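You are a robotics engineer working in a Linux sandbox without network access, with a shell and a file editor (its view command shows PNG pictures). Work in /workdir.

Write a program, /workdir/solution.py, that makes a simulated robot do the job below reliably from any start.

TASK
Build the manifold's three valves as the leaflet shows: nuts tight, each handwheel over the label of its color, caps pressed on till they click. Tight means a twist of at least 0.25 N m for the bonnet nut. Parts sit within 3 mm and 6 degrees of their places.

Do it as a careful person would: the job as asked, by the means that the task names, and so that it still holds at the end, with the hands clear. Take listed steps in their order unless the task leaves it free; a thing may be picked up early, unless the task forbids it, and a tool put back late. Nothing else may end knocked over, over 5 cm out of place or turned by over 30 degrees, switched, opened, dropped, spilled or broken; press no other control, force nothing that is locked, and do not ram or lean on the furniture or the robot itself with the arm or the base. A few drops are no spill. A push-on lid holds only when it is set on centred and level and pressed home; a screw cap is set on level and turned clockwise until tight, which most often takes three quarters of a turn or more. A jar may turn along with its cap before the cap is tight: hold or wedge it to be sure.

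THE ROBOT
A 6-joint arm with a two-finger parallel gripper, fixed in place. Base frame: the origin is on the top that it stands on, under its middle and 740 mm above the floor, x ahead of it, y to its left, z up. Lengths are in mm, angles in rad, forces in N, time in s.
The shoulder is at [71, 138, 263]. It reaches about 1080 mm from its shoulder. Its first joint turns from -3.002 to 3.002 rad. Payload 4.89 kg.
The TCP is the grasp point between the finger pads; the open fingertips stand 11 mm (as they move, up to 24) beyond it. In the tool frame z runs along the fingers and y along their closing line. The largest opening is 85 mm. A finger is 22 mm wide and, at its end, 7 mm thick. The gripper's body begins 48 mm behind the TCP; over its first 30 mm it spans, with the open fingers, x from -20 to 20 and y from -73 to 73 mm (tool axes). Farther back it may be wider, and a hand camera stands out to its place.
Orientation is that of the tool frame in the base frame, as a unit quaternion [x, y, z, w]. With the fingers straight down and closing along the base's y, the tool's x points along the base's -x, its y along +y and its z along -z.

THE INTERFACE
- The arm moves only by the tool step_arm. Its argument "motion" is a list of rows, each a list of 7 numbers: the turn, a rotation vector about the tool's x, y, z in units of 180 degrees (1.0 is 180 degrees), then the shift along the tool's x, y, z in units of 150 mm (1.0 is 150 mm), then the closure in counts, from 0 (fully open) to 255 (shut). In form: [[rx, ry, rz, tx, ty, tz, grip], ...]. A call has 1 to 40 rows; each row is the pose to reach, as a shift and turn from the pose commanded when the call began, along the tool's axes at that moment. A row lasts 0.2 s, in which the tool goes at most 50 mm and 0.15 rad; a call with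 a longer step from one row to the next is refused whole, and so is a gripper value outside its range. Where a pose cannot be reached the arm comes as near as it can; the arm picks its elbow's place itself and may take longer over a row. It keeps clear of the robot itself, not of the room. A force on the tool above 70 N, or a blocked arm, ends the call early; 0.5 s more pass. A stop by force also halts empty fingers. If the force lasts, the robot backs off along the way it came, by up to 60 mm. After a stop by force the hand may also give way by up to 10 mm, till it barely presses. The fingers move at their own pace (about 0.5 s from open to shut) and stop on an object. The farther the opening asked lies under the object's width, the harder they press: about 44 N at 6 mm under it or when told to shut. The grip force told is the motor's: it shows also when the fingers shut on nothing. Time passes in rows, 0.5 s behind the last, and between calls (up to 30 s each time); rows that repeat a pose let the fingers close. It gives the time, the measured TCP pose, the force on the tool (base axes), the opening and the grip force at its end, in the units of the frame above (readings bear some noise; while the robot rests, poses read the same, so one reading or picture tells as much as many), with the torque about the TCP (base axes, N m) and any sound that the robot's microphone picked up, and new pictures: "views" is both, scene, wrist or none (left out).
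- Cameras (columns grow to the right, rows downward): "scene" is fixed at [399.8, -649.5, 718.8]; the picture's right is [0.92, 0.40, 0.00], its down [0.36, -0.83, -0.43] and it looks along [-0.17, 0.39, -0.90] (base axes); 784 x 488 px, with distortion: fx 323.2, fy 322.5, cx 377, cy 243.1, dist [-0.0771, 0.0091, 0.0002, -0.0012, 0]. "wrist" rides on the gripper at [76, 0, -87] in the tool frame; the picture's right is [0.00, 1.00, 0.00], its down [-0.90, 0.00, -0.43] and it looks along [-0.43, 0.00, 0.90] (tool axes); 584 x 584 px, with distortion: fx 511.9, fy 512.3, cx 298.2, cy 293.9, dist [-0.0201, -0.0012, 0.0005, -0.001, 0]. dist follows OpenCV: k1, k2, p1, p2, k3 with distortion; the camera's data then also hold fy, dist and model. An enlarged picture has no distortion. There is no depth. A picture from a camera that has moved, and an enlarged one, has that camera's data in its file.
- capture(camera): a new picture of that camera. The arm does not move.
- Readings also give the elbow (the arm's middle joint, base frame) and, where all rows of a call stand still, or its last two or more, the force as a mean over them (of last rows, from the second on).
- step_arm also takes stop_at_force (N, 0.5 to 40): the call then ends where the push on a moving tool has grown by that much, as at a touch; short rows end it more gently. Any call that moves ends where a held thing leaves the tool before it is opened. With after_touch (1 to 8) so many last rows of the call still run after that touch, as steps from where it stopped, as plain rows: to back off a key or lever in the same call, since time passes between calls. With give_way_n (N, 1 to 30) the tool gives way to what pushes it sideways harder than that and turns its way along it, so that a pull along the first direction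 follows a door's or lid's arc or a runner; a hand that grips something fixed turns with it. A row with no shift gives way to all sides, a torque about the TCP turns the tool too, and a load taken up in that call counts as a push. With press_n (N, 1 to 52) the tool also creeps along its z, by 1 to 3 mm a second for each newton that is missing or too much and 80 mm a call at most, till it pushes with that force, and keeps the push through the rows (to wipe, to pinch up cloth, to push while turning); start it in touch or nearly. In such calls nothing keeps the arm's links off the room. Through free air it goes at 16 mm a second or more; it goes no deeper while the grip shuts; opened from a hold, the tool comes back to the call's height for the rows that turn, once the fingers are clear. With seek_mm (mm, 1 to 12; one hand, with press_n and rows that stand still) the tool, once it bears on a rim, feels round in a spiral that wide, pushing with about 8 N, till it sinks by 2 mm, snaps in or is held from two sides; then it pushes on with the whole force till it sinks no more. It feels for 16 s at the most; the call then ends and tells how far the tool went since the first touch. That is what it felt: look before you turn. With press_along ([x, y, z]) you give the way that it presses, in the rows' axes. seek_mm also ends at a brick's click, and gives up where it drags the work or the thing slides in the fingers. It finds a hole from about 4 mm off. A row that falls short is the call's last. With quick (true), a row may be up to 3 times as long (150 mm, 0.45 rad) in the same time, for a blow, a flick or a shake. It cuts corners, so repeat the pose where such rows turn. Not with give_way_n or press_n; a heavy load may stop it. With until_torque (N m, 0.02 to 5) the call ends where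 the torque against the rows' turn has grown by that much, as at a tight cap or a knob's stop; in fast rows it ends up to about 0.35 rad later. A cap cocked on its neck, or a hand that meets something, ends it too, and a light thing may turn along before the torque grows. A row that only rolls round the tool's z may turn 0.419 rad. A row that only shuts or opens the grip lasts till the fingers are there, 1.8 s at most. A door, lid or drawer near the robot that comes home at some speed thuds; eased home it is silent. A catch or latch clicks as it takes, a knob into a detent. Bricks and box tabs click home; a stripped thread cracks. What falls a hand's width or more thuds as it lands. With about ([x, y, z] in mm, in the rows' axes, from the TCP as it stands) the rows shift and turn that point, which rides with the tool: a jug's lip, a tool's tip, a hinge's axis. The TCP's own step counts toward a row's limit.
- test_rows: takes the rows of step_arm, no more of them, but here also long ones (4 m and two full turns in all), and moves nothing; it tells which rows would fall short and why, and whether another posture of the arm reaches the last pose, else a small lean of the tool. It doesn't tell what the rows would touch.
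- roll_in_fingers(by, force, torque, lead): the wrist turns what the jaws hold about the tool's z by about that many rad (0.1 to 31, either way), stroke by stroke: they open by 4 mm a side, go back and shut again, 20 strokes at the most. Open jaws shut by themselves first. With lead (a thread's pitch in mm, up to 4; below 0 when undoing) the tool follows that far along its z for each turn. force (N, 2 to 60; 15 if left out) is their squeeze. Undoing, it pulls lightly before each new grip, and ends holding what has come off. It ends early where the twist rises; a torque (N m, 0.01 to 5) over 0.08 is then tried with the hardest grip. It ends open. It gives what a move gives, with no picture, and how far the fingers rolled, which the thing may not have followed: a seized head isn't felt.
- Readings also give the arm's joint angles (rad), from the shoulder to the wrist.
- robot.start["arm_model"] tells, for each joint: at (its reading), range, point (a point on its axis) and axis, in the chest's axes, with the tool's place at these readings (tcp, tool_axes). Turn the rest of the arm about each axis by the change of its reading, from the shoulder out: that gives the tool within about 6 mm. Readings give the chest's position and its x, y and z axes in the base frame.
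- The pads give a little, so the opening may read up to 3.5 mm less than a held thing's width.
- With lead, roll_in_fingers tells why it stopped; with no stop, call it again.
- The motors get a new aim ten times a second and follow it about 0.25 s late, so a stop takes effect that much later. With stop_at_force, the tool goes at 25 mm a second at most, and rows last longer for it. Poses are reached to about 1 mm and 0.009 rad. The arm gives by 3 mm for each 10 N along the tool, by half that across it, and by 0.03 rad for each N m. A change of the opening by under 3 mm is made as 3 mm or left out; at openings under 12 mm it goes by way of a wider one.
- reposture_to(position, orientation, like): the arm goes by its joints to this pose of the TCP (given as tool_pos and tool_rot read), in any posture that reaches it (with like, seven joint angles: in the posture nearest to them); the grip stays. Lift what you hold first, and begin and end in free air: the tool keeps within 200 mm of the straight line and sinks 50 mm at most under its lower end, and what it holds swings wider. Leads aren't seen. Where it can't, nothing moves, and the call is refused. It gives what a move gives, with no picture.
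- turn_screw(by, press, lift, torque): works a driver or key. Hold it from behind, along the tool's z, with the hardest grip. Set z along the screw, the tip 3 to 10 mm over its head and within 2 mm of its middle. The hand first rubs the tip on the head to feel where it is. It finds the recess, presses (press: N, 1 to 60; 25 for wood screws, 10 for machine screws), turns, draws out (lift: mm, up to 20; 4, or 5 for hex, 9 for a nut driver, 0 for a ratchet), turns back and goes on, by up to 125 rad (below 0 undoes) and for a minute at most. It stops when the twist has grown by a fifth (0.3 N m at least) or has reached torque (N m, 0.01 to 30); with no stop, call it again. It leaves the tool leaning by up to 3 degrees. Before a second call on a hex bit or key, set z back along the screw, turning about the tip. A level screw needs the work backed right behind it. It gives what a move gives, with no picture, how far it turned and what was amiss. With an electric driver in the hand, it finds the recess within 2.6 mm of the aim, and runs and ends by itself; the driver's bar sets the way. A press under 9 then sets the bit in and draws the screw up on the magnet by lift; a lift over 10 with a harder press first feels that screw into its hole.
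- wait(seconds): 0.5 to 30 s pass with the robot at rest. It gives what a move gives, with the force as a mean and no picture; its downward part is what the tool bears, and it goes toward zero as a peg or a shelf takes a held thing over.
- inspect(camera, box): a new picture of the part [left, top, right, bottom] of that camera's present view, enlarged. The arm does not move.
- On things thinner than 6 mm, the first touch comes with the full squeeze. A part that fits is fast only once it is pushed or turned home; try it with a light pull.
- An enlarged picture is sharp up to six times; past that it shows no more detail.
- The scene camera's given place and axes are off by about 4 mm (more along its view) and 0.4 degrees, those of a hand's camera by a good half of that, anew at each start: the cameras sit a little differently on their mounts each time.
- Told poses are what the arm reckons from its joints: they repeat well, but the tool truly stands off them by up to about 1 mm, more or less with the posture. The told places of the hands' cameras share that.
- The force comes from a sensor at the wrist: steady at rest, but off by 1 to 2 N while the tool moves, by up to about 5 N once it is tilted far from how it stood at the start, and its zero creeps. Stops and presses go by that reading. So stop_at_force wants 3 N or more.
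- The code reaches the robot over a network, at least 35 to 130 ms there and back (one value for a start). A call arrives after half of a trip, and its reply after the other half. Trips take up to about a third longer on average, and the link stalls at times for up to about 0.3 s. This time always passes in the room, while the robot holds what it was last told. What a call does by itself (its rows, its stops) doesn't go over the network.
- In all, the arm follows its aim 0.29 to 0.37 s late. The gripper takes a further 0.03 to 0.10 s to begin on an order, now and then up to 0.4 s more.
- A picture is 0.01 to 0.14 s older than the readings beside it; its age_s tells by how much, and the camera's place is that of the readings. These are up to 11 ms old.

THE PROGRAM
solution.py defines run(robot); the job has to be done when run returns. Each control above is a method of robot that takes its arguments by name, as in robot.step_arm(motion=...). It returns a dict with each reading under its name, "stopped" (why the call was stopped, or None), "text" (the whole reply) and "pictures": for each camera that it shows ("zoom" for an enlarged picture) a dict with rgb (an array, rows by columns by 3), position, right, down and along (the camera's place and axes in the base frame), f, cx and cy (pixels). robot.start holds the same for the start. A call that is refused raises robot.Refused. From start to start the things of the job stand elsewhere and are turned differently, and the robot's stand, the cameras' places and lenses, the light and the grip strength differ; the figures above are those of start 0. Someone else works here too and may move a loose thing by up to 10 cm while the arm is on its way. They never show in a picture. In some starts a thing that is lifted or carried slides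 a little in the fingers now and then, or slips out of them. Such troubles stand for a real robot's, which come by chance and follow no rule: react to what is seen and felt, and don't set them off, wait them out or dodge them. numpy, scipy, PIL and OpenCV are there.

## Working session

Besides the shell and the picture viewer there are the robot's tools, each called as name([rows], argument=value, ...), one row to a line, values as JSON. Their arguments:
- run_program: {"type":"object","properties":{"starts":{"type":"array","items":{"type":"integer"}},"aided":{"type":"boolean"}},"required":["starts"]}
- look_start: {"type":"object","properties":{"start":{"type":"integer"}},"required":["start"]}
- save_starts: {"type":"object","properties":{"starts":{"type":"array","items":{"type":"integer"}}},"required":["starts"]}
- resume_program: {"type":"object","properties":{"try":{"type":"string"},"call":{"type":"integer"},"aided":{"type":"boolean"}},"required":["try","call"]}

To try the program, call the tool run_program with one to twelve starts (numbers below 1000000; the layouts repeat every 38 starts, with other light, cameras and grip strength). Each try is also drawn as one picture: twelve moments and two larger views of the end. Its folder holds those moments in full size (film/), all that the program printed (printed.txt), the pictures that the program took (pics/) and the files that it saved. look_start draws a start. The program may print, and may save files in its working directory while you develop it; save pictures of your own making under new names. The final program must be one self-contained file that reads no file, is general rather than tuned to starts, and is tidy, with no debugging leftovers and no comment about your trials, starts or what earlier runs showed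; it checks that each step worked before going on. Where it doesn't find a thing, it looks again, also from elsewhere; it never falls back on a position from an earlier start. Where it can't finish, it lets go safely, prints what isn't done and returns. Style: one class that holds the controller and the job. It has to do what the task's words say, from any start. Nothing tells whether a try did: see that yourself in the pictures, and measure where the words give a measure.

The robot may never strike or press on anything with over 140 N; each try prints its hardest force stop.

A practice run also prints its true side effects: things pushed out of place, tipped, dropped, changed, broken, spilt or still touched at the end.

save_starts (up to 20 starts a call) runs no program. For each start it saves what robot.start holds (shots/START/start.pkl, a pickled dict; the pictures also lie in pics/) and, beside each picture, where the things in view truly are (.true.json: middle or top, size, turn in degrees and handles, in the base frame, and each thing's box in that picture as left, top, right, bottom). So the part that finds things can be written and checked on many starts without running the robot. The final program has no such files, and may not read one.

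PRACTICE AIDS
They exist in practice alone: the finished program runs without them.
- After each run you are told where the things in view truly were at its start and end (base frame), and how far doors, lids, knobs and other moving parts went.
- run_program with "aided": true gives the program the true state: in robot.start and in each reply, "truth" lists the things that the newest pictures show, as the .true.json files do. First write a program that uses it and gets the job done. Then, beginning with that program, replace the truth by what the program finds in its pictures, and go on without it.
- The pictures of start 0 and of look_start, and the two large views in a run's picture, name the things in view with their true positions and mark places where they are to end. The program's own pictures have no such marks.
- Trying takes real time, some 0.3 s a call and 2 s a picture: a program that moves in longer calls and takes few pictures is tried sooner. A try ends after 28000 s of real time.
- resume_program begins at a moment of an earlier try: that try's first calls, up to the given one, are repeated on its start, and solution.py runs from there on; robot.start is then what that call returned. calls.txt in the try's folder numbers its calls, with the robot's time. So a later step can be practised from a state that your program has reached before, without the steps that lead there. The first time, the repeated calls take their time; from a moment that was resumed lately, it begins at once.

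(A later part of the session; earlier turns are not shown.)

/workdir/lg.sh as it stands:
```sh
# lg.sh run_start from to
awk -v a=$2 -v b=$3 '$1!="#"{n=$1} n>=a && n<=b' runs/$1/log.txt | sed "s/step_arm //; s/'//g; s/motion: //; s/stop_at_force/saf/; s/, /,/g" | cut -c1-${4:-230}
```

```bash
cd /workdir && cat src/e_room.py src/e_parts.py src/e_watch.py
```

```text
    # ------------------------------------------------------------------ the room

    def look_round(self):
        """Pictures of the whole bench, taken from high up while the room behind the manifold is still unknown."""
        self.limits = [self.by_manifold((0, 560, 145), (1500, 500, 145)), self.by_manifold((0, 860, 700), (1500, 500, 700)),
                       self.by_manifold((0, 0, 75), (1500, 1500, 75))]
        shots = [self.look_at(self.on_manifold(x, y)) for x, y in LOOKS]
        return [shot for shot in shots if shot is not None]

    def fingers(self, shot):
        """An image that is 1 where the picture shows the fingers."""
        if shot.fingers is None:
            shot.fingers = np.zeros(shot.rgb.shape[:2], np.float32)
            tip, half = self.tip_reach(shot.opening), shot.opening / 2
            pad = [(11.5, half + y, tip - z) for y, z in ((0, -0.5), (7.5, -0.5), (22, 30), (22, 45), (0, 45))]
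            links = [(19, half + y, tip - 42) for y in (-2, 26)] + [(19, y, -62) for y in (0, 56 + half / 3)]
            for outline, side in product((pad, links), (-1, 1)):
                corners = np.vstack([np.array(outline) * (face, side, 1) for face in (-1, 1)])
                pixels = self.project(shot, self.apply(shot.tool, corners)).astype(np.int32)
                cv2.fillConvexPoly(shot.fingers, cv2.convexHull(pixels), 1.0)
        return shot.fingers

    def covered(self, shot, blocks):
        """Where the picture shows the hand or one of the blocks."""
        mask = cv2.dilate(self.fingers(shot).astype(np.uint8), np.ones((15, 15)))
        for block in blocks:
            corners = self.grid(block.half, np.clip(block.half // 12, 2, 20).astype(int))
            points = self.apply(block.pose, (corners[:, None] + self.circle(block.rounding + 3, 0, 12)).reshape(-1, 3))
            points = points[(points - shot.pose[:3, 3]) @ shot.pose[:3, 2] > 15]
            if len(points):
                cv2.fillConvexPoly(mask, cv2.convexHull(self.project(shot, points).astype(np.int32)), 1)
        return mask > 0

    def plan_views(self, shots, image, height):
        """Each shot's image as it would look from straight above, in the manifold's frame; NaN where hidden."""
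        points = self.on_manifold(*np.meshgrid(PLAN, PLAN), height)
        views = []
        for shot in shots:
            self.tones(shot)
            shot.pose = shot.tool @ self.camera
            values = np.where(self.covered(shot, self.solids(self.parts)), np.float32(np.nan), image(shot))
            views.append(self.lookup(shot, values, points))
        return np.array(views)

    def find_border(self, views, outline, allowed, limit):
        """The pose in the manifold's frame at which the views are most clearly higher inside the outline than outside.

        The outline is [x, y, outward x, outward y] for each of its points. None if it shows at no allowed cell.
        """
        tried = np.argwhere(allowed)
        best = (0.28, None)
        for yaw in np.radians(np.arange(-8, 8.1, 1)) if len(tried) else ():
            point, out = (np.reshape(outline, (-1, 2, 2)) @ self.turn("z", yaw)[:2, :2].T).transpose(1, 0, 2)[..., ::-1]
            inner, outer = (np.clip(tried[:, None] + np.round((point + side * out) / 3).astype(int), 0, len(PLAN) - 1)
                            for side in (-1, 1))
            contrast = views[:, inner[..., 0], inner[..., 1]] - views[:, outer[..., 0], outer[..., 1]]
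            scores = np.nan_to_num(np.clip(contrast, -limit, limit)).mean(2).sum(0) / limit
            ties = tried[scores > scores.max() - 0.02 * abs(scores.max())].mean(0)
            pose = self.make_pose([*(PLAN[0] + 3 * ties[::-1]), 0], self.turn("z", yaw))
            best = max(best, (scores.max(), pose), key=lambda item: item[0])
        return best[1]

    def map_room(self, shots):
        """Measures the leaflets, the walls, the cartridge holder and whatever else lies on the bench."""
        self.furniture, self.floors = [], [self.by_manifold((0, 0, LABEL_Z / 2), (161, 63.5, LABEL_Z / 2))]
        grey = np.fmin.reduce(self.plan_views(shots, lambda shot: shot.cool - shot.warm, 0.0), keepdims=True)
        x, y = np.meshgrid(PLAN, PLAN)
        wide, deep = CARD
        card = [(along, -deep, 0, -5) for along in np.linspace(10 - wide, wide - 10, 24)]
        card += [(side * wide, along, side * 5, 0) for side in (-1, 1) for along in np.linspace(8 - deep, deep - 8, 12)]
        open_bench = np.ones(x.shape, bool)
        for _ in range(3):
            pose = self.find_border(grey, card, open_bench & (y > 190) & (y < 340) & (x > -350), 0.15)
            if pose is None:
                break
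            self.furniture += self.leaflet(self.frame @ pose)
            open_bench &= np.abs(x - pose[0, 3]) > 2 * wide
        if not self.furniture:
            raise RuntimeError("the leaflet was not found")
        rear = self.find_border(grey, [(along, 0, 0, -8) for along in range(-600, 601, 15)], (x == 0) & (y > 320), 0.15)
        left = self.find_border(grey, [(0, along, 8, 0) for along in range(-300, 301, 15)], (y == 0) & (x < -470), 0.15)
        self.limits = [self.by_manifold((1100, 0, 80), (500, 300, 80))]
        for pose, centre, half in ((rear, (0, 502, 500), (1500, 500, 500)), (rear, (0, 488, 830), (1500, 500, 500)),
                                   (left, (-505, 0, 500), (500, 1500, 500))):
            if pose is not None:
                self.limits.append(self.block(self.apply(self.frame @ pose, centre), half, 0, (self.frame @ pose)[:3, :3]))
        dark = self.plan_views(shots, lambda shot: -shot.light, 2 * HOLDER[2])
        holes = [(*(11 * out[:2] + (0, at)), *(4 * out[:2])) for at in HOLDER_HOLES for out in self.circle(1, 0, 8)]
        pose = self.find_border(dark, holes, (np.abs(np.abs(x) - 260) < 80) & (np.abs(y) < 130), 0.4)
        if pose is not None:
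            pose = self.frame @ pose
            self.floors.append(self.block(pose[:3, 3] + HOLDER[2] * UP, HOLDER, 0, pose[:3, :3]))
        self.furniture += self.clutter(shots)

    def leaflet(self, pose):
        faces = []
        for foot in (-CARD[1], CARD[1]):
            run, rise = RIDGE[0] - foot, RIDGE[1]
            faces.append(self.block(self.apply(pose, [0, foot + run / 2, rise / 2]), [CARD[0] + 2, np.hypot(run, rise) / 2, 4],
                                    0, pose[:3, :3] @ self.turn("x", np.arctan2(rise, run))))
        return faces + [self.block(pose[:3, 3], [*CARD, 1], 0, pose[:3, :3])]

    def clutter(self, shots):
        """Columns over the things on the bench that are too large to be parts."""
        grey = np.fmin.reduce(self.plan_views(shots, lambda shot: shot.cool - shot.warm, 0.0))
        points = self.on_manifold(*np.meshgrid(PLAN, PLAN), 5.0)
        taken = (np.nan_to_num(grey) > 0.15) & np.all([self.distance(points, block) > 10 for block in self.limits], 0)
        taken = cv2.morphologyEx(taken.astype(np.uint8), cv2.MORPH_OPEN, np.ones((3, 3)))
        columns = []
        for contour in cv2.findContours(taken, cv2.RETR_EXTERNAL, cv2.CHAIN_APPROX_SIMPLE)[0]:
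            centre, radius = cv2.minEnclosingCircle(PLAN[contour[:, 0]].astype(np.float32))
            if 55 < radius < 110 and 9 * cv2.contourArea(contour) > 1.4 * radius ** 2:
                columns.append(self.column(self.on_manifold(*centre), radius + 2, 40))
        return columns

    # ------------------------------------------------------------------ what a part looks like

    @staticmethod
    def revolve(shape, radius, height, angle):
        radius = radius + shape.lobes * np.cos(6 * angle) * np.clip(radius - 24, 0, 1)
        return np.stack(np.broadcast_arrays(radius * np.cos(angle), radius * np.sin(angle), height), -1)

    @staticmethod
    def in_sight(shape, eye, points):
        """Which points of a part are not hidden by the part itself, all in its own frame."""
        solid = cv2.fillPoly(np.zeros((280, 130), np.uint8), [np.int32(np.round(4 * shape.profile + (0, 8)))], 1)
        solid = cv2.erode(solid, np.ones((5, 5)))
        rays = (eye - points) / np.linalg.norm(eye - points, axis=-1, keepdims=True)
        x, y, z = np.moveaxis(points[:, None] + rays[:, None] * np.geomspace(0.8, 50, 48)[:, None], -1, 0)
        radius = np.hypot(x, y)
        radius -= shape.lobes * np.cos(6 * np.arctan2(y, x)) * (radius > 20)
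        return ~solid[np.clip(4 * z + 8.5, 0, 279).astype(int), np.clip(4 * radius + 0.5, 0, 129).astype(int)].any(1)

    @staticmethod
    def thinned(weights, count):
        """Indices of an even sample, each as likely as its weight."""
        total = np.cumsum(weights) + 1e-9
        return np.minimum(np.searchsorted(total, (np.arange(count) + 0.5) / count * total[-1]), len(total) - 1)

    def edge_lines(self, shape, eye, shows):
        """A part's sharp rims and its outline as seen from the eye: ([point, tangent] each, their length, all points)."""
        angle = np.linspace(0, 2 * np.pi, 72, endpoint=False)
        along = np.linspace(0.05, 0.95, 10)
        starts, ends = [], []
        for index, (a, b) in enumerate(zip(shape.profile, np.roll(shape.profile, -1, 0))):
            if a[0] > 0 and index not in shape.soft:
                starts.append(self.revolve(shape, *a, angle))
                ends.append(np.roll(starts[-1], -1, 0))
            if b[1] > a[1] and not shape.lobes:
                cosine = (a[0] + (b[0] - a[0]) * (eye[2] - a[1]) / (b[1] - a[1])) / max(np.hypot(*eye[:2]), 1e-6)
                for side in (-1, 1) if abs(cosine) < 1 else ():
                    turned = np.arctan2(eye[1], eye[0]) + side * np.arccos(cosine)
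                    starts.append(self.revolve(shape, *(a + (b - a) * (along[:, None] - 0.05)).T, turned))
                    ends.append(self.revolve(shape, *(a + (b - a) * (along[:, None] + 0.05)).T, turned))
        starts, ends = np.vstack(starts), np.vstack(ends)
        points, steps = (starts + ends) / 2, ends - starts
        lengths = np.linalg.norm(np.cross(steps, eye / np.linalg.norm(eye)), axis=1) * shows(points)
        lines = np.stack([points, steps / np.linalg.norm(steps, axis=1, keepdims=True)], 1)
        return lines[self.thinned(lengths, 160)], lengths.sum(), points

    def face_points(self, kind, eye, up):
        """Points spread over the faces that show the part's own colour; chrome only does where it mirrors the room."""
        shape = SHAPES[kind]
        corners, steps = shape.profile, np.roll(shape.profile, -1, 0) - shape.profile
        count = 900
        which = self.thinned(np.linalg.norm(steps, axis=1) * (corners[:, 0] + steps[:, 0] / 2), count)
        radius, height = (corners[which] + steps[which] * (0.1 + np.arange(count) * 0.7549 % 0.8)[:, None]).T
        angle = np.arange(count) * 2.39996
        points = self.revolve(shape, radius, height, angle)
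        out, down = (steps[which] / np.linalg.norm(steps[which], axis=1, keepdims=True)).T[::-1]
        normals = np.c_[out * np.cos(angle), out * np.sin(angle), -down]
        sight = eye / np.linalg.norm(eye)
        facing = normals @ sight
        weights = facing * (facing > 0.2)
        if kind == "cover":
            weights *= 0.001 + (2 * facing * (normals @ up) - sight @ up > 0.1)
        points = points[self.thinned(weights, 120)]
        return points

    def part_matcher(self, shot, part, pose, blur):
        """A function that tells how well the picture shows the part at poses near this one.

        It returns the evidence, which grows with every edge that is explained, or with parts=True the shares of its
        edges and of its faces that show, and how far its colour spills over its outline.
        """
        shape, tones = SHAPES[part.kind], self.tones(shot)
        eye = self.apply(np.linalg.inv(pose), shot.pose[:3, 3])

        def shows(points):
            if part is self.held:
                free = np.abs(self.apply(np.linalg.inv(shot.tool) @ pose, points)[:, 1]) < shot.opening / 2 - 0.3
            else:
                free = self.lookup(shot, self.fingers(shot), self.apply(pose, points)) != 1
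            return self.in_sight(shape, eye, points) & free

        lines, length, rims = self.edge_lines(shape, eye, shows)
        edges = self.matcher(shot, lines, pose, blur)
        faces = self.face_points(part.kind, eye, pose[2, :3])
        faces = faces[shows(faces)]
        outward = np.cross(eye, self.circle(1, 0, 24) @ shot.pose[:3, :3].T @ pose[:3, :3])
        outward /= np.linalg.norm(outward, axis=1, keepdims=True)
        halo = rims[(rims @ outward.T).argmax(0)] + 2.5 * outward
        tone = tones[part.colour or ("brass" if part.kind in ("nut", "cartridge") else "grey")]
        white = (faces[:, 2] < 17.9) & (part.kind == "cartridge")

        def shown(image, points, poses):
            placed = points @ np.swapaxes(poses[:, :3, :3], 1, 2) + poses[:, None, :3, 3]
            return np.nan_to_num(self.lookup(shot, image, placed)).sum(-1)

        def score(poses, parts=False):
            face = (shown(tone, faces[~white], poses) + shown(tones["grey"], faces[white], poses)) / max(len(faces), 1)
            edge, spill = edges(poses), shown(tone, halo, poses) / len(halo) * (part is not self.held)
            if parts:
                return edge, face, spill
            return (edge - 0.3) * length / (10 * shape.radius + 3 * shape.height) + 0.6 * face - 0.4 * spill

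        return score

    # ------------------------------------------------------------------ fitting a part to a picture

    def about_middle(self, kind, pose, shifts, turns):
        """The pose shifted, and turned about the part's middle by rotation vectors in the base frame."""
        axes = Rotation.from_rotvec(turns).as_matrix() @ pose[:3, :3]
        half = SHAPES[kind].height / 2
        return self.make_pose(pose[:3, 3] + half * pose[:3, 2] + shifts - half * axes[..., 2], axes)

    def refine(self, shot, part, pose, moves, blurs):
        """Climbs to the best fit; each move is a shift and a turn of about a millimetre's worth in the picture."""
        moves = np.array(moves, float)
        for blur in blurs:
            score, start = self.part_matcher(shot, part, pose, blur), pose

            def moved(amounts):
                return self.about_middle(part.kind, start, *np.split(amounts @ moves, 2, -1))

            pose = moved(self.climb(lambda amounts: score(moved(amounts)), 0 * moves[:, 0], [1.6 * blur] * len(moves), 4)[0])
        score = self.part_matcher(shot, part, pose, blurs[-1])
        edge, face, spill = np.ravel(score(pose[None], parts=True))
        return Record(pose=pose, evidence=score(pose[None])[0], edge=edge, face=face, spill=spill)

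    def free_moves(self, shot, part, pose):
        shape = SHAPES[part.kind]
        sight = pose[:3, 3] - shot.pose[:3, 3]
        depth = sight * min(0.4 / shape.radius, 0.02)
        turns = pose[:3, :3].T[:3 if shape.lobes else 2] / max(shape.radius, shape.height / 2)
        return [np.r_[shift, 0, 0, 0] for shift in (*shot.pose[:3, :2].T, depth)] + [np.r_[0, 0, 0, turn] for turn in turns]

    def best_shifts(self, shot, part, poses, shifts, blur, count):
        """The best few of the poses, each after the best of the shifts."""
        found = []
        for pose in poses:
            tried = self.shifted(np.tile(pose, (len(shifts), 1, 1)), shifts)
            scores = self.part_matcher(shot, part, pose, blur)(tried)
            found.append((scores.max(), tried[scores.argmax()]))
        return [pose for _, pose in sorted(found, key=lambda item: -item[0])[:count]]

    def spins(self, kind):
        return self.turn("z", np.radians([0, 15, 30, 45] if SHAPES[kind].lobes else [0]))

    def locate(self, shot, part, pixel, floor, tilt):
        """Fits the part near that pixel, lying on that floor at that tilt."""
        shape, fits = SHAPES[part.kind], []
        yaws = np.radians(np.arange(0, 360, 15) if tilt % 180 else [0])
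        axes = (self.turn("z", yaws)[:, None] @ self.turn("y", np.radians(tilt)) @ self.spins(part.kind)).reshape(-1, 3, 3)
        height = floor + self.depth(part.kind, axes[0, 2, 2]) + shape.height / 2 * axes[0, 2, 2]
        poses = self.make_pose(self.at_height(shot, pixel, height) - shape.height / 2 * axes[..., 2], axes)
        for pose in self.best_shifts(shot, part, poses, self.grid((14, 14, 0), (15, 15, 1)), 1.4, 4 if tilt % 180 else 1):
            turns = [UP] * bool(tilt % 180) + [pose[:3, 2]] * bool(shape.lobes)
            moves = list(np.eye(6)[:2]) + [np.r_[0, 0, 0, turn / 25] for turn in turns]
            fits.append(self.refine(shot, part, pose, moves, (1.0, 0.5, 0.25)))
        return max(fits, key=lambda fit: fit.evidence)

    @staticmethod
    def convincing(fit, edge=0.33):
        return fit.edge > edge and fit.face > 0.35 and fit.spill < 0.5 and fit.evidence > 0.45

    def examine(self, shot, part, pixel, floor):
        """Fits the part in a close picture however it lies, leaning on something too."""
        shape = SHAPES[part.kind]
        fits = [self.locate(shot, part, pixel, floor, tilt) for tilt in shape.rests if tilt % 180 == 0]
        if not any(self.convincing(fit, 0.55) for fit in fits):
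            fits += [self.locate(shot, part, pixel, floor, tilt) for tilt in shape.rests if tilt % 180]
        rivals = []
        for fit in sorted(fits, key=lambda fit: -fit.evidence)[:2]:
            rivals.append((fit, self.refine(shot, part, fit.pose, self.free_moves(shot, part, fit.pose), (1.5, 0.6, 0.25))))
        fit, free = max(rivals, key=lambda pair: max(pair[0].evidence, pair[1].evidence) + 0.04 * pair[0].pose[2, 2])
        self.note("examine", part.kind, fit.pose[:3, 3], fit.pose[2, 2], np.array([fit.edge, fit.face, fit.spill, fit.evidence, free.evidence]), free.pose[:3, 3], free.pose[2, 2])
        same = free.pose[:3, 2] @ fit.pose[:3, 2] > 0.992 and np.linalg.norm(free.pose[:3, 3] - fit.pose[:3, 3]) < 8
        sunk = self.depth(part.kind, free.pose[2, 2]) - free.pose[2, 3]
        if same:
            return Record(**{**vars(max(fit, free, key=lambda fit: fit.evidence)), "pose": fit.pose})
        if free.evidence < max(fit.evidence + 0.15, 0.62):
            return fit
        sight = free.pose[:3, 3] - shot.pose[:3, 3]
        free.pose = self.shifted(free.pose, sight * max(sunk, 0) / sight[2])
        return free

    def axis_turned(self, old, new):
        """The new pose with the old one's spin about the part's axis."""
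        turn = Rotation.align_vectors(new[None, :3, 2], old[None, :3, 2])[0]
        return self.make_pose(new[:3, 3], turn.as_matrix() @ old[:3, :3])

    def fit_hold(self, shot, part):
        """Two fits of the held part: one nearly as it was gripped, and one slid or swung in the fingers."""
        shape, expected = SHAPES[part.kind], shot.tool @ part.in_hand
        spun = expected @ self.make_pose([0, 0, 0], self.spins(part.kind))
        ahead, across, along = np.c_[shot.tool[:3, :3].T, np.zeros((3, 3))]
        spin = [np.r_[0, 0, 0, expected[:3, 2] / 25]] * bool(shape.lobes)
        fits = []
        for way, amounts in ((along, np.arange(-2, 5)), (ahead, np.arange(-2, 3))):
            pose = self.best_shifts(shot, part, spun, amounts[:, None] * way[:3], 0.7, 1)[0]
            fits.append(self.refine(shot, part, pose, [way, across] + spin, (0.5, 0.25)))
        still = fits[0] if fits[0].evidence > fits[1].evidence + 0.03 else fits[1]
        poses = [self.about_middle(part.kind, pose, 0, swing * across[:3]) for pose in spun
                 for swing in np.radians(np.arange(-100, 101, 10))]
        shifts = self.grid((14, 0, 16), (15, 1, 17)) @ shot.tool[:3, :3].T
        fits = []
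        for pose in self.best_shifts(shot, part, spun, shifts, 1.2, 1) + self.best_shifts(shot, part, poses, shifts, 1.2, 3):
            moves = self.free_moves(shot, part, pose)
            moves = moves[1:3] + moves[5:] + [np.roll(across, 3) / max(shape.radius, 15)]
            pose = self.refine(shot, part, pose, moves, (1.0, 0.5)).pose
            fits.append(self.refine(shot, part, pose, moves + [across], (0.4, 0.25)))
        slid = max(fits, key=lambda fit: fit.evidence - 0.01 * abs((fit.pose - expected)[:3, 3] @ ahead[:3]))
        self.note("hold", part.kind, *[np.r_[(fit.pose - expected)[:3, 3] @ shot.tool[:3, :3], np.degrees(np.arccos(min(1, fit.pose[:3, 2] @ expected[:3, 2]))), fit.edge, fit.evidence] for fit in (still, slid)])
        return still, slid

    # ------------------------------------------------------------------ keeping track of the loose parts

    def floor_at(self, point):
        under = [block for block in self.floors if self.distance(np.r_[point[:2], 1.0], block) < 0]
        return max([2 * block.half[2] for block in under] + [0.0])

    def still_there(self, shot, part, hidden):
        """False if the picture has a clear view of the part's place and doesn't show it there."""
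        body = self.apply(part.pose, self.circle(0.8 * SHAPES[part.kind].radius, 0.7 * SHAPES[part.kind].height, 8))
        ahead = (self.middle(part) - shot.pose[:3, 3]) @ shot.pose[:3, 2] > 50
        if not ahead or np.any(self.lookup(shot, hidden.astype(np.float32), body) != 0):
            return True
        return self.part_matcher(shot, part, part.pose, 1.0)(part.pose[None], parts=True)[1][0] > 0.2

    def candidates(self, shot):
        """(tone, point) for each patch of a part's colour that nothing known accounts for, the largest first."""
        known = self.covered(shot, self.solids() + [self.by_manifold((0, LABEL_Y, LABEL_Z), (PITCH + 42, 14, 0))])
        found = []
        for tone in TONES:
            mask = (cv2.GaussianBlur(self.tones(shot)[tone], (0, 0), 1.5) > 0.35) & ~known
            mask = cv2.morphologyEx(mask.astype(np.uint8), cv2.MORPH_CLOSE, np.ones((7, 7)))
            _, _, boxes, centres = cv2.connectedComponentsWithStats(mask)
            for (*_, width, height, area), point in zip(boxes[1:], self.at_height(shot, centres[1:], 14.0) if mask.any() else ()):
                scale = np.linalg.norm(point - shot.pose[:3, 3]) / shot.lens[0, 0]
                sized = area * scale ** 2 > 80 and 7 < min(width, height) * scale and max(width, height) * scale < 110
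                on_bench = self.in_manifold_frame(point)[1] > -390 and all(self.distance(point, block) > 8 for block in self.limits)
                if sized and on_bench and scale < 1.7:
                    found.append((-area * scale ** 2, tone, point))
        return [(tone, point) for _, tone, point in sorted(found, key=lambda item: item[0])]

    def identify(self, tone, point):
        """The part that a close picture shows at that point, or None."""
        shot, floor = self.close_up(point, 50), self.floor_at(point)
        parts = [Record(kind=kind, colour=tone if tone in COLOURS else None) for kind in TONES[tone]]
        fits = [self.locate(shot, part, self.project(shot, point), floor, 0) for part in parts]
        if not any(self.convincing(fit, 0.55) for fit in fits):
            fits = [self.examine(shot, part, self.project(shot, point), floor) for part in parts]
        part, fit = max(zip(parts, fits), key=lambda pair: pair[1].evidence)
        self.note("identify", part.kind, fit.pose[:3, 3], fit.pose[2, 2], np.array([fit.edge, fit.face, fit.spill, fit.evidence]))
        part.pose = fit.pose
        return part if self.convincing(fit) else None

    def forget(self, *parts):
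        self.parts = [part for part in self.parts if not any(part is other for other in parts)]

    def notice(self, shot):
        """Brings the list of loose parts up to date with the present view."""
        self.forget(*[part for part in self.parts if not self.still_there(shot, part, self.covered(shot, self.solids([part])))])
        found = []
        for tone, point in self.candidates(shot)[:14]:
            if any(self.lookup(shot, self.covered(shot, self.outline(part)).astype(np.float32), point) for part in found):
                continue
            part = self.identify(tone, point)
            if part is None:
                continue
            found.append(part)
            twins = [other for other in self.parts if np.linalg.norm(self.middle(other) - self.middle(part))
                     < 0.7 * (SHAPES[other.kind].radius + SHAPES[part.kind].radius)]
            if twins and (twins[0].kind, twins[0].colour) == (part.kind, part.colour):
                twins[0].pose = self.axis_turned(twins[0].pose, part.pose)
            else:
                self.forget(*twins)
                self.parts.append(part)

    def survey(self, points, enough=lambda: False):
        for x, y in points:
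            shot = None if enough() else self.look_at(self.on_manifold(x, y))
            if shot is not None:
                self.notice(shot)

    def pinpoint(self, part):
        """Checks what is round the part and measures it in a close picture; says whether it is there."""
        self.notice(self.view())
        if not any(part is other for other in self.parts):
            return False
        point = self.middle(part)
        shot = self.close_up(point, SHAPES[part.kind].height / 2 + SHAPES[part.kind].radius + 8)
        fit = self.examine(shot, part, self.project(shot, point), self.floor_at(point))
        self.keep("hover", shot, part, fit.pose, part.pose)
        if self.convincing(fit):
            part.pose = self.axis_turned(part.pose, fit.pose)
        return self.convincing(fit)

    def look_for(self, part):
        """Looks afresh at the place where the part was."""
        shot = self.look_at(np.r_[self.middle(part)[:2], 0.0], 420.0)
        self.forget(part)
        if shot is not None:
            self.notice(shot)

    def look_after_drop(self):
        part, self.held = self.held, None
        part.pose = self.make_pose([*(self.pose @ part.in_hand)[:2, 3], 0.0])
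        self.reading = self.robot.wait(seconds=2)
        self.look_for(part)

    def measure_hold(self):
        """Looks how the part sits in the fingers now; says whether it was seen there."""
        part, shape = self.held, SHAPES[self.held.kind]
        shot = self.close_up(self.apply(self.pose @ part.in_hand, [0, 0, shape.height / 2]), shape.height / 2 + shape.radius + 10)
        expected = shot.tool @ part.in_hand
        still, slid = self.fit_hold(shot, part)
        small = (np.linalg.norm((still.pose - expected)[:3, 3]) < 1.4 and slid.pose[:3, 2] @ expected[:3, 2] > 0.997
                 and np.linalg.norm((slid.pose - expected)[:3, 3]) < 4.5)
        fit = still if small or slid.evidence < still.evidence + 0.06 else slid
        self.note("SLID" if fit is slid else "still")
        self.keep("hold", shot, part, fit.pose, expected)
        if fit.edge > 0.3:
            part.in_hand = np.linalg.inv(shot.tool) @ self.axis_turned(expected, fit.pose)
        return max(still.edge, slid.edge) > 0.2
```

```bash
cd /workdir && sh lg.sh 038_start21 505 580 190 | cut -c1-200
```

```text
505 {7} 1276.6 [87.7,-511.4,185.8] [-0.2,0.5,-0.4] [-0.09,-0.02,-0.01] 32.8 0.0 
506 {4} 1278.1 [88.2,-512.3,186.3] [0.7,0.9,-0.7] [-0.13,0.12,0.0] 0.0 29.7 
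507 {2} 1279.3 [87.2,-512.7,182.0] [0.1,0.9,-0.6] [-0.11,0.03,0.01] 0.0 29.5 
508 {7,saf: 5} 1281.4 [87.5,-511.9,162.6] [0.2,0.3,0.4] [-0.07,0.01,0.01] 0.0 27.1 stopped in row 7: the force on the tool changed by as much as was asked; the commanded pose now lies on the
509 {9,press_n: 25,press_along: [-0.0028187808022822323,0.00023806594426656162,0.9999959988916929],give_way_n: 1} 1283.9 [87.7,-511.3,161.2] [-0.2,1.9,25.2] [-0.12,0.04,0.01] 0.0 26.6 heard:
510 {7} 1286.0 [88.2,-509.5,161.6] [-0.2,-1.0,2.3] [-0.12,0.09,0.01] 0.0 29.0 
# height cap -0.4
511 {6} 1287.9 [87.3,-511.8,184.2] [0.1,0.7,-1.1] [-0.12,0.02,-0.02] 0.0 29.0 
# pick cap [362.94,-657.01,0.0] 1.0
# station False [-1.33,610.85,80.21,0.0,0.0,-0.02] 0.0 [0.0,0.0,75.0]
512 test_rows {13}  every row is in reach
513 {14,views: wrist} 1292.4 [363.9,-657.0,101.4] [0.2,0.9,-0.9] [-0.14,0.05,-0.02] 32.8 0.1 
514 inspect {camera: wrist,box: [230,207,361,338]}  4.45 times; it has an f,cx and cy of its own
# examine cap [362.74,-657.21,0.0] 1.0 [0.82,0.88,0.0,0.88,0.9] [362.62,-656.75,1.17] 1.0
515 {2} 1294.2 [362.0,-657.3,90.7] [0.3,0.8,-0.5] [-0.11,0.08,0.02] 32.8 0.0 
516 {13,saf: 6} 1297.5 [362.8,-658.3,26.3] [0.4,0.9,-0.4] [-0.13,0.05,0.01] 32.8 0.1 
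517 {2} 1298.9 [362.3,-657.1,26.4] [0.3,0.8,-0.3] [-0.11,0.06,0.0] 17.6 36.5 
518 {11} 1301.8 [363.8,-657.7,101.5] [0.4,0.4,-0.7] [-0.06,0.06,-0.01] 12.4 31.3 
519 test_rows {17}  every row is in reach
520 {18} 1306.6 [34.2,-501.0,179.2] [0.8,0.0,-1.2] [-0.01,0.12,0.02] 12.4 31.5 
521 {4} 1308.2 [20.5,-445.2,179.6] [0.2,0.0,-0.7] [-0.01,0.04,0.03] 12.4 31.8 
522 inspect {camera: wrist,box: [194,284,406,497]}  2.73 times; it has an f,cx and cy of its own
# hold cap [-1.93,0.62,-0.0,0.0,0.04,0.47] [-1.12,-1.03,-2.19,7.06,0.07,0.49]
# still
# RETRY
523 test_rows {2}  every row is in reach
524 {2} 1310.2 [20.8,-444.7,180.8] [0.3,0.5,-1.2] [-0.07,0.03,0.02] 12.4 31.0 
525 inspect {camera: wrist,box: [194,284,406,497]}  2.73 times; it has an f,cx and cy of its own
# hold cap [-1.49,0.68,-0.0,0.0,0.01,0.48] [5.2,-0.05,-13.93,24.17,0.11,0.52]
# still
# RETRY
# SETDOWN 2 -0.01
526 test_rows {13}  every row is in reach
527 {16} 1315.2 [413.3,-527.6,87.9] [0.6,1.3,-1.0] [-0.18,0.1,0.0] 12.4 30.7 
528 inspect {camera: wrist,box: [194,284,406,497]}  2.73 times; it has an f,cx and cy of its own
# hold cap [-1.99,-1.89,-0.0,0.0,-0.03,0.27] [0.42,-0.12,-6.69,23.67,0.04,0.28]
# still
529 {4} 1317.5 [413.0,-526.6,42.3] [0.1,0.7,-0.5] [-0.1,0.04,0.01] 12.4 31.3 
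530 {8,saf: 4} 1319.8 [412.2,-527.7,23.3] [-0.1,0.9,0.3] [-0.11,0.03,0.02] 12.4 31.5 stopped in row 8: the force on the tool changed by as much as was asked; the commanded pose now lies on t
531 {1} 1320.9 [412.2,-527.7,23.2] [0.0,0.4,-0.7] [-0.07,0.01,0.01] 33.2 0.1 
532 {10} 1323.7 [413.0,-526.7,86.8] [0.0,0.9,-1.1] [-0.12,0.0,-0.01] 33.2 0.1 
533 test_rows {8}  every row is in reach
534 {9,views: wrist} 1326.5 [386.6,-543.9,308.6] [0.3,0.1,-1.5] [0.01,-0.02,-0.03] 33.2 0.1 
535 inspect {camera: wrist,box: [251,249,377,375]}  4.63 times; it has an f,cx and cy of its own
# examine cover [413.27,-548.91,23.9] 0.0 [0.13,0.54,0.0,0.18,0.25] [414.19,-551.11,-29.99] -0.03
# examine cap [411.95,-551.22,9.05] 0.0 [0.66,0.94,0.0,0.85,0.95] [412.08,-551.12,14.06] -0.04
# identify cap [411.95,-551.22,9.05] 0.0 [0.74,0.92,0.0,0.95]
# pick cap [411.95,-551.22,9.05] 0.0
# station False [-1.34,404.0,20.72,0.35,0.23,-0.55] 24.0 [-22.36,20.76,68.52]
536 test_rows {17}  every row is in reach
537 {17,views: wrist} 1333.0 [377.8,-519.7,97.1] [0.1,0.4,-0.1] [-0.07,0.03,-0.01] 33.2 0.0 
538 inspect {camera: wrist,box: [236,203,365,332]}  4.52 times; it has an f,cx and cy of its own
# examine cap [411.85,-551.33,9.05] 0.0 [0.75,0.77,0.0,0.78,0.64] [409.73,-549.39,9.93] 0.27
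539 {2} 1335.2 [381.6,-523.3,87.1] [-0.6,0.2,-0.2] [-0.06,-0.05,0.03] 33.2 0.1 
540 {13,saf: 6} 1338.5 [400.7,-541.3,29.8] [-0.5,0.0,-0.4] [-0.06,-0.04,0.01] 33.2 0.0 
541 {2} 1339.8 [400.7,-541.3,29.3] [-0.3,0.4,-0.1] [-0.08,0.02,0.0] 17.6 36.7 
542 {11} 1342.8 [378.3,-520.0,97.2] [0.1,0.7,-0.8] [-0.12,0.02,-0.03] 17.6 36.7 
# SETDOWN 3 1.15
543 test_rows {16}  every row is in reach
544 {15} 1346.7 [429.3,-531.6,84.3] [2.1,3.5,-0.8] [-0.33,0.19,0.47] 17.6 36.7 
545 inspect {camera: wrist,box: [195,272,405,482]}  2.77 times; it has an f,cx and cy of its own
# hold cap [-0.34,0.09,-0.0,0.0,0.74,0.61] [-7.61,-0.8,24.29,35.6,0.53,0.72]
# SLID
# SETDOWN 3 0.53
546 test_rows {8}  every row is in reach
547 {8} 1350.2 [419.5,-537.7,108.9] [0.8,1.7,-1.9] [-0.12,0.15,0.08] 17.6 36.7 
548 inspect {camera: wrist,box: [208,278,387,457]}  3.25 times; it has an f,cx and cy of its own
# hold cap [-0.08,-0.02,0.0,0.0,0.5,0.65] [0.01,1.33,-2.83,6.69,0.49,0.65]
# still
549 {3} 1352.3 [420.5,-537.8,64.5] [1.5,1.6,-1.0] [-0.15,0.18,0.16] 17.6 36.8 
550 {8,saf: 4} 1354.7 [420.2,-538.8,41.2] [1.9,1.8,-1.1] [-0.16,0.25,0.18] 17.6 37.4 
551 {1} 1355.8 [420.3,-538.8,41.1] [1.6,1.9,-1.1] [-0.18,0.21,0.17] 32.8 0.0 
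552 {10} 1358.5 [420.1,-537.6,109.3] [1.3,1.3,-1.4] [-0.1,0.17,0.11] 32.8 0.2 
553 test_rows {5}  every row is in reach
554 {6,views: wrist} 1360.8 [427.5,-552.8,308.3] [1.0,1.6,-1.9] [-0.13,0.15,0.09] 32.8 0.0 
555 inspect {camera: wrist,box: [233,268,359,394]}  4.63 times; it has an f,cx and cy of its own
# examine cover [434.01,-556.7,23.9] 0.0 [0.07,0.58,0.0,0.16,0.24] [439.0,-559.52,-21.61] -0.1
# examine cap [424.73,-546.42,9.05] 0.0 [0.63,0.93,0.0,0.82,0.84] [424.62,-546.16,12.24] -0.01
# identify cap [424.73,-546.42,9.05] 0.0 [0.66,0.92,0.0,0.84]
# pick cap [424.73,-546.42,9.05] 0.0
# station False [-1.17,667.31,98.37,-0.32,-0.03,-2.96] 18.66 [11.39,-21.12,71.06]
556 test_rows {23}  every row is in reach
557 {18} 1367.4 [439.0,-577.8,138.0] [0.9,1.3,-0.9] [-0.16,0.13,0.06] 32.8 0.1 
558 {5,views: wrist} 1369.1 [441.8,-583.2,100.6] [0.8,0.9,-0.8] [-0.1,0.12,0.06] 32.8 0.1 
559 inspect {camera: wrist,box: [234,208,362,336]}  4.56 times; it has an f,cx and cy of its own
# examine cap [425.3,-547.08,9.05] 0.0 [0.76,0.65,0.0,0.71,0.57] [423.87,-541.1,-1.0] 0.72
560 {2} 1371.5 [440.3,-580.4,90.1] [0.9,0.7,-0.5] [-0.08,0.11,0.05] 32.8 0.0 
561 {13,saf: 6} 1374.8 [430.9,-562.4,29.0] [0.8,1.2,-0.4] [-0.16,0.1,0.07] 32.8 0.1 
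562 {2} 1376.1 [430.9,-562.5,29.1] [0.7,1.0,-0.7] [-0.13,0.1,0.07] 18.1 36.2 
563 {11} 1379.0 [441.7,-583.8,99.9] [1.4,1.1,-0.4] [-0.15,0.15,0.07] 18.1 37.0 
# SETDOWN 3 1.26
564 test_rows {21}  every row is in reach
565 {18} 1383.5 [426.8,-531.2,81.1] [2.4,3.4,-0.7] [-0.32,0.19,0.49] 18.1 36.5 
566 {3} 1384.8 [428.6,-531.5,82.2] [2.6,3.2,-0.6] [-0.3,0.16,0.5] 18.1 36.9 
567 inspect {camera: wrist,box: [197,284,403,491]}  2.81 times; it has an f,cx and cy of its own
# hold cap [0.26,-0.04,0.0,0.0,0.72,0.58] [0.3,-0.02,0.24,0.98,0.76,0.6]
# still
568 {3} 1387.1 [429.0,-531.5,38.4] [2.2,3.8,-0.7] [-0.34,0.16,0.55] 18.1 36.9 
569 {8,saf: 4} 1389.2 [428.8,-530.8,21.7] [2.7,3.6,0.3] [-0.35,0.15,0.56] 18.1 36.5 stopped in row 8: the force on the tool changed by as much as was asked; the commanded pose now lies on th
570 {1} 1390.6 [428.7,-530.8,21.7] [2.1,3.9,-0.1] [-0.35,0.09,0.56] 32.8 0.0 
571 {9} 1393.1 [427.7,-531.4,82.3] [2.8,3.8,-0.4] [-0.34,0.18,0.55] 32.8 0.2 
572 test_rows {7}  every row is in reach
573 {8,views: wrist} 1395.8 [437.0,-541.4,309.3] [1.0,1.8,-1.0] [-0.19,0.15,0.13] 32.8 0.0 
574 inspect {camera: wrist,box: [235,232,361,358]}  4.63 times; it has an f,cx and cy of its own
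# identify cap [413.02,-526.44,0.0] 1.0 [0.64,1.0,0.0,0.88]
# pick cap [413.02,-526.44,0.0] 1.0
# station False [-1.19,519.41,80.21,0.0,0.0,-0.84] 0.0 [0.0,0.0,75.0]
575 test_rows {7}  every row is in reach
576 {7,views: wrist} 1399.3 [413.6,-525.9,100.8] [0.1,0.2,-0.6] [-0.05,0.03,0.03] 32.8 0.0 
577 inspect {camera: wrist,box: [231,207,362,338]}  4.45 times; it has an f,cx and cy of its own
# examine cap [413.42,-526.65,0.0] 1.0 [0.84,0.84,0.0,0.87,0.89] [413.04,-526.5,1.02] 1.0
578 {2} 1401.2 [413.9,-526.9,90.9] [0.4,0.7,-0.4] [-0.11,0.09,0.02] 32.8 0.1 
579 {13,saf: 6} 1404.5 [413.0,-526.4,25.7] [0.8,0.4,-0.8] [-0.05,0.13,0.01] 32.8 0.0 
580 {2} 1405.8 [413.0,-526.5,25.7] [0.9,0.4,-0.2] [-0.04,0.13,0.02] 18.1 37.2 
```

```bash
cd /workdir && cat runs/038_start*/log.txt | grep -o "heard[^|]*" | sed 's/[0-9.]\+/N/g' | sort | uniq -c | sort -rn | head; cat runs/038_start*/log.txt | grep "^# height" | awk '{print $3, int($4*2)/2}' | sort | uniq -c | awk '{printf "%s:%s(%s) ", $2,$3,$1}'; echo; grep -h roll_in runs/038_start14/log.txt | cut -c1-420
```

```text
     24 heard: snap
      1 heard: thud
cap:-0.5(11) cap:-1(1) cap:0(13) cap:0.5(2) cartridge:-0.5(4) cartridge:0(20) cover:0(6) cover:0.5(18) nut:0(8) nut:0.5(13) nut:1(3) nut:4.5(8) nut:5(16) wheel:-0.5(4) wheel:0(20) 
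171 roll_in_fingers {'by': 28, 'force': 20, 'torque': 0.45, 'lead': 1.6} 331.3 [570.2, -299.3, 102.2] [-0.6, -0.4, 0.4] [0.04, -0.12, 0.01] 57.1 0.2 fingers rolled: 18.326|strokes: 7
172 roll_in_fingers {'by': 28, 'force': 20, 'torque': 0.45, 'lead': 1.6} 354.6 [570.1, -299.2, 102.4] [-0.5, -0.4, -0.5] [0.04, -0.09, -0.01] 57.1 0.1 fingers rolled: 0.489|strokes: 2|stopped: the twist at the wrist rose to the torque asked for
199 roll_in_fingers {'by': 28, 'force': 20, 'torque': 0.45, 'lead': 1.6} 476.3 [474.4, -299.3, 102.1] [0.1, 0.1, 0.5] [-0.02, 0.01, 0.02] 57.1 0.1 fingers rolled: 18.326|strokes: 7
200 roll_in_fingers {'by': 28, 'force': 20, 'torque': 0.45, 'lead': 1.6} 499.1 [473.8, -299.4, 101.9] [0.1, -0.1, 0.4] [-0.01, -0.01, -0.01] 57.1 0.0 fingers rolled: 0.471|strokes: 2|stopped: the twist at the wrist rose to the torque asked for
227 roll_in_fingers {'by': 28, 'force': 20, 'torque': 0.45, 'lead': 1.6} 623.5 [380.0, -299.2, 100.6] [-0.6, -0.9, 0.0] [0.11, -0.1, 0.0] 57.1 0.0 fingers rolled: 18.5|strokes: 7
228 roll_in_fingers {'by': 28, 'force': 20, 'torque': 0.45, 'lead': 1.6} 645.3 [379.9, -299.0, 100.5] [0.5, -0.6, -0.5] [0.07, 0.03, 0.0] 57.1 0.0 fingers rolled: 0.297|strokes: 2|stopped: the twist at the wrist rose to the torque asked for
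```

```bash
cd /workdir && cat mk.py ed.py && python3 -m pyflakes --version; python3 -m pycodestyle --version; for f in a_head b_arm c_cam d_fit e_room e_parts e_watch f_job; do awk -v f=$f 'length>120 && !/self\.(note|keep)\(/ {print f":"NR": "length}' src/$f.py; done | tr '\n' ' '
```

```text
import sys
files=sys.argv[1].split(',')
s=''.join(open('src/%s.py'%f).read() for f in files)
open('solution.py','w').write(s)
compile(s,'solution.py','exec')
def sub(f,a,b):
    f='src/'+f+'.py'; s=open(f).read(); assert s.count(a)==1,(f,a,s.count(a)); open(f,'w').write(s.replace(a,b))
def cut(f,a,z,b):
    """replace from the start of a up to (not including) z"""
    f='src/'+f+'.py'; s=open(f).read(); assert s.count(a)==1,(f,a,s.count(a)); i=s.index(a); j=s.index(z,i+len(a)) if z else len(s); open(f,'w').write(s[:i]+b+s[j:])
c_cam:138: 121 c_cam:150: 125 d_fit:59: 129 d_fit:74: 122 e_room:6: 124 e_room:87: 123 e_room:100: 127 e_parts:27: 122 e_parts:122: 125 e_parts:132: 124 e_parts:150: 123 e_parts:153: 122 e_parts:171: 124 e_parts:204: 125 e_watch:24: 130 e_watch:27: 132 e_watch:49: 128 e_watch:52: 122 e_watch:101: 130 f_job:23: 124 f_job:79: 121 f_job:177: 122 f_job:207: 131 
python3.13: No module named pyflakes
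python3.13: No module named pycodestyle
```

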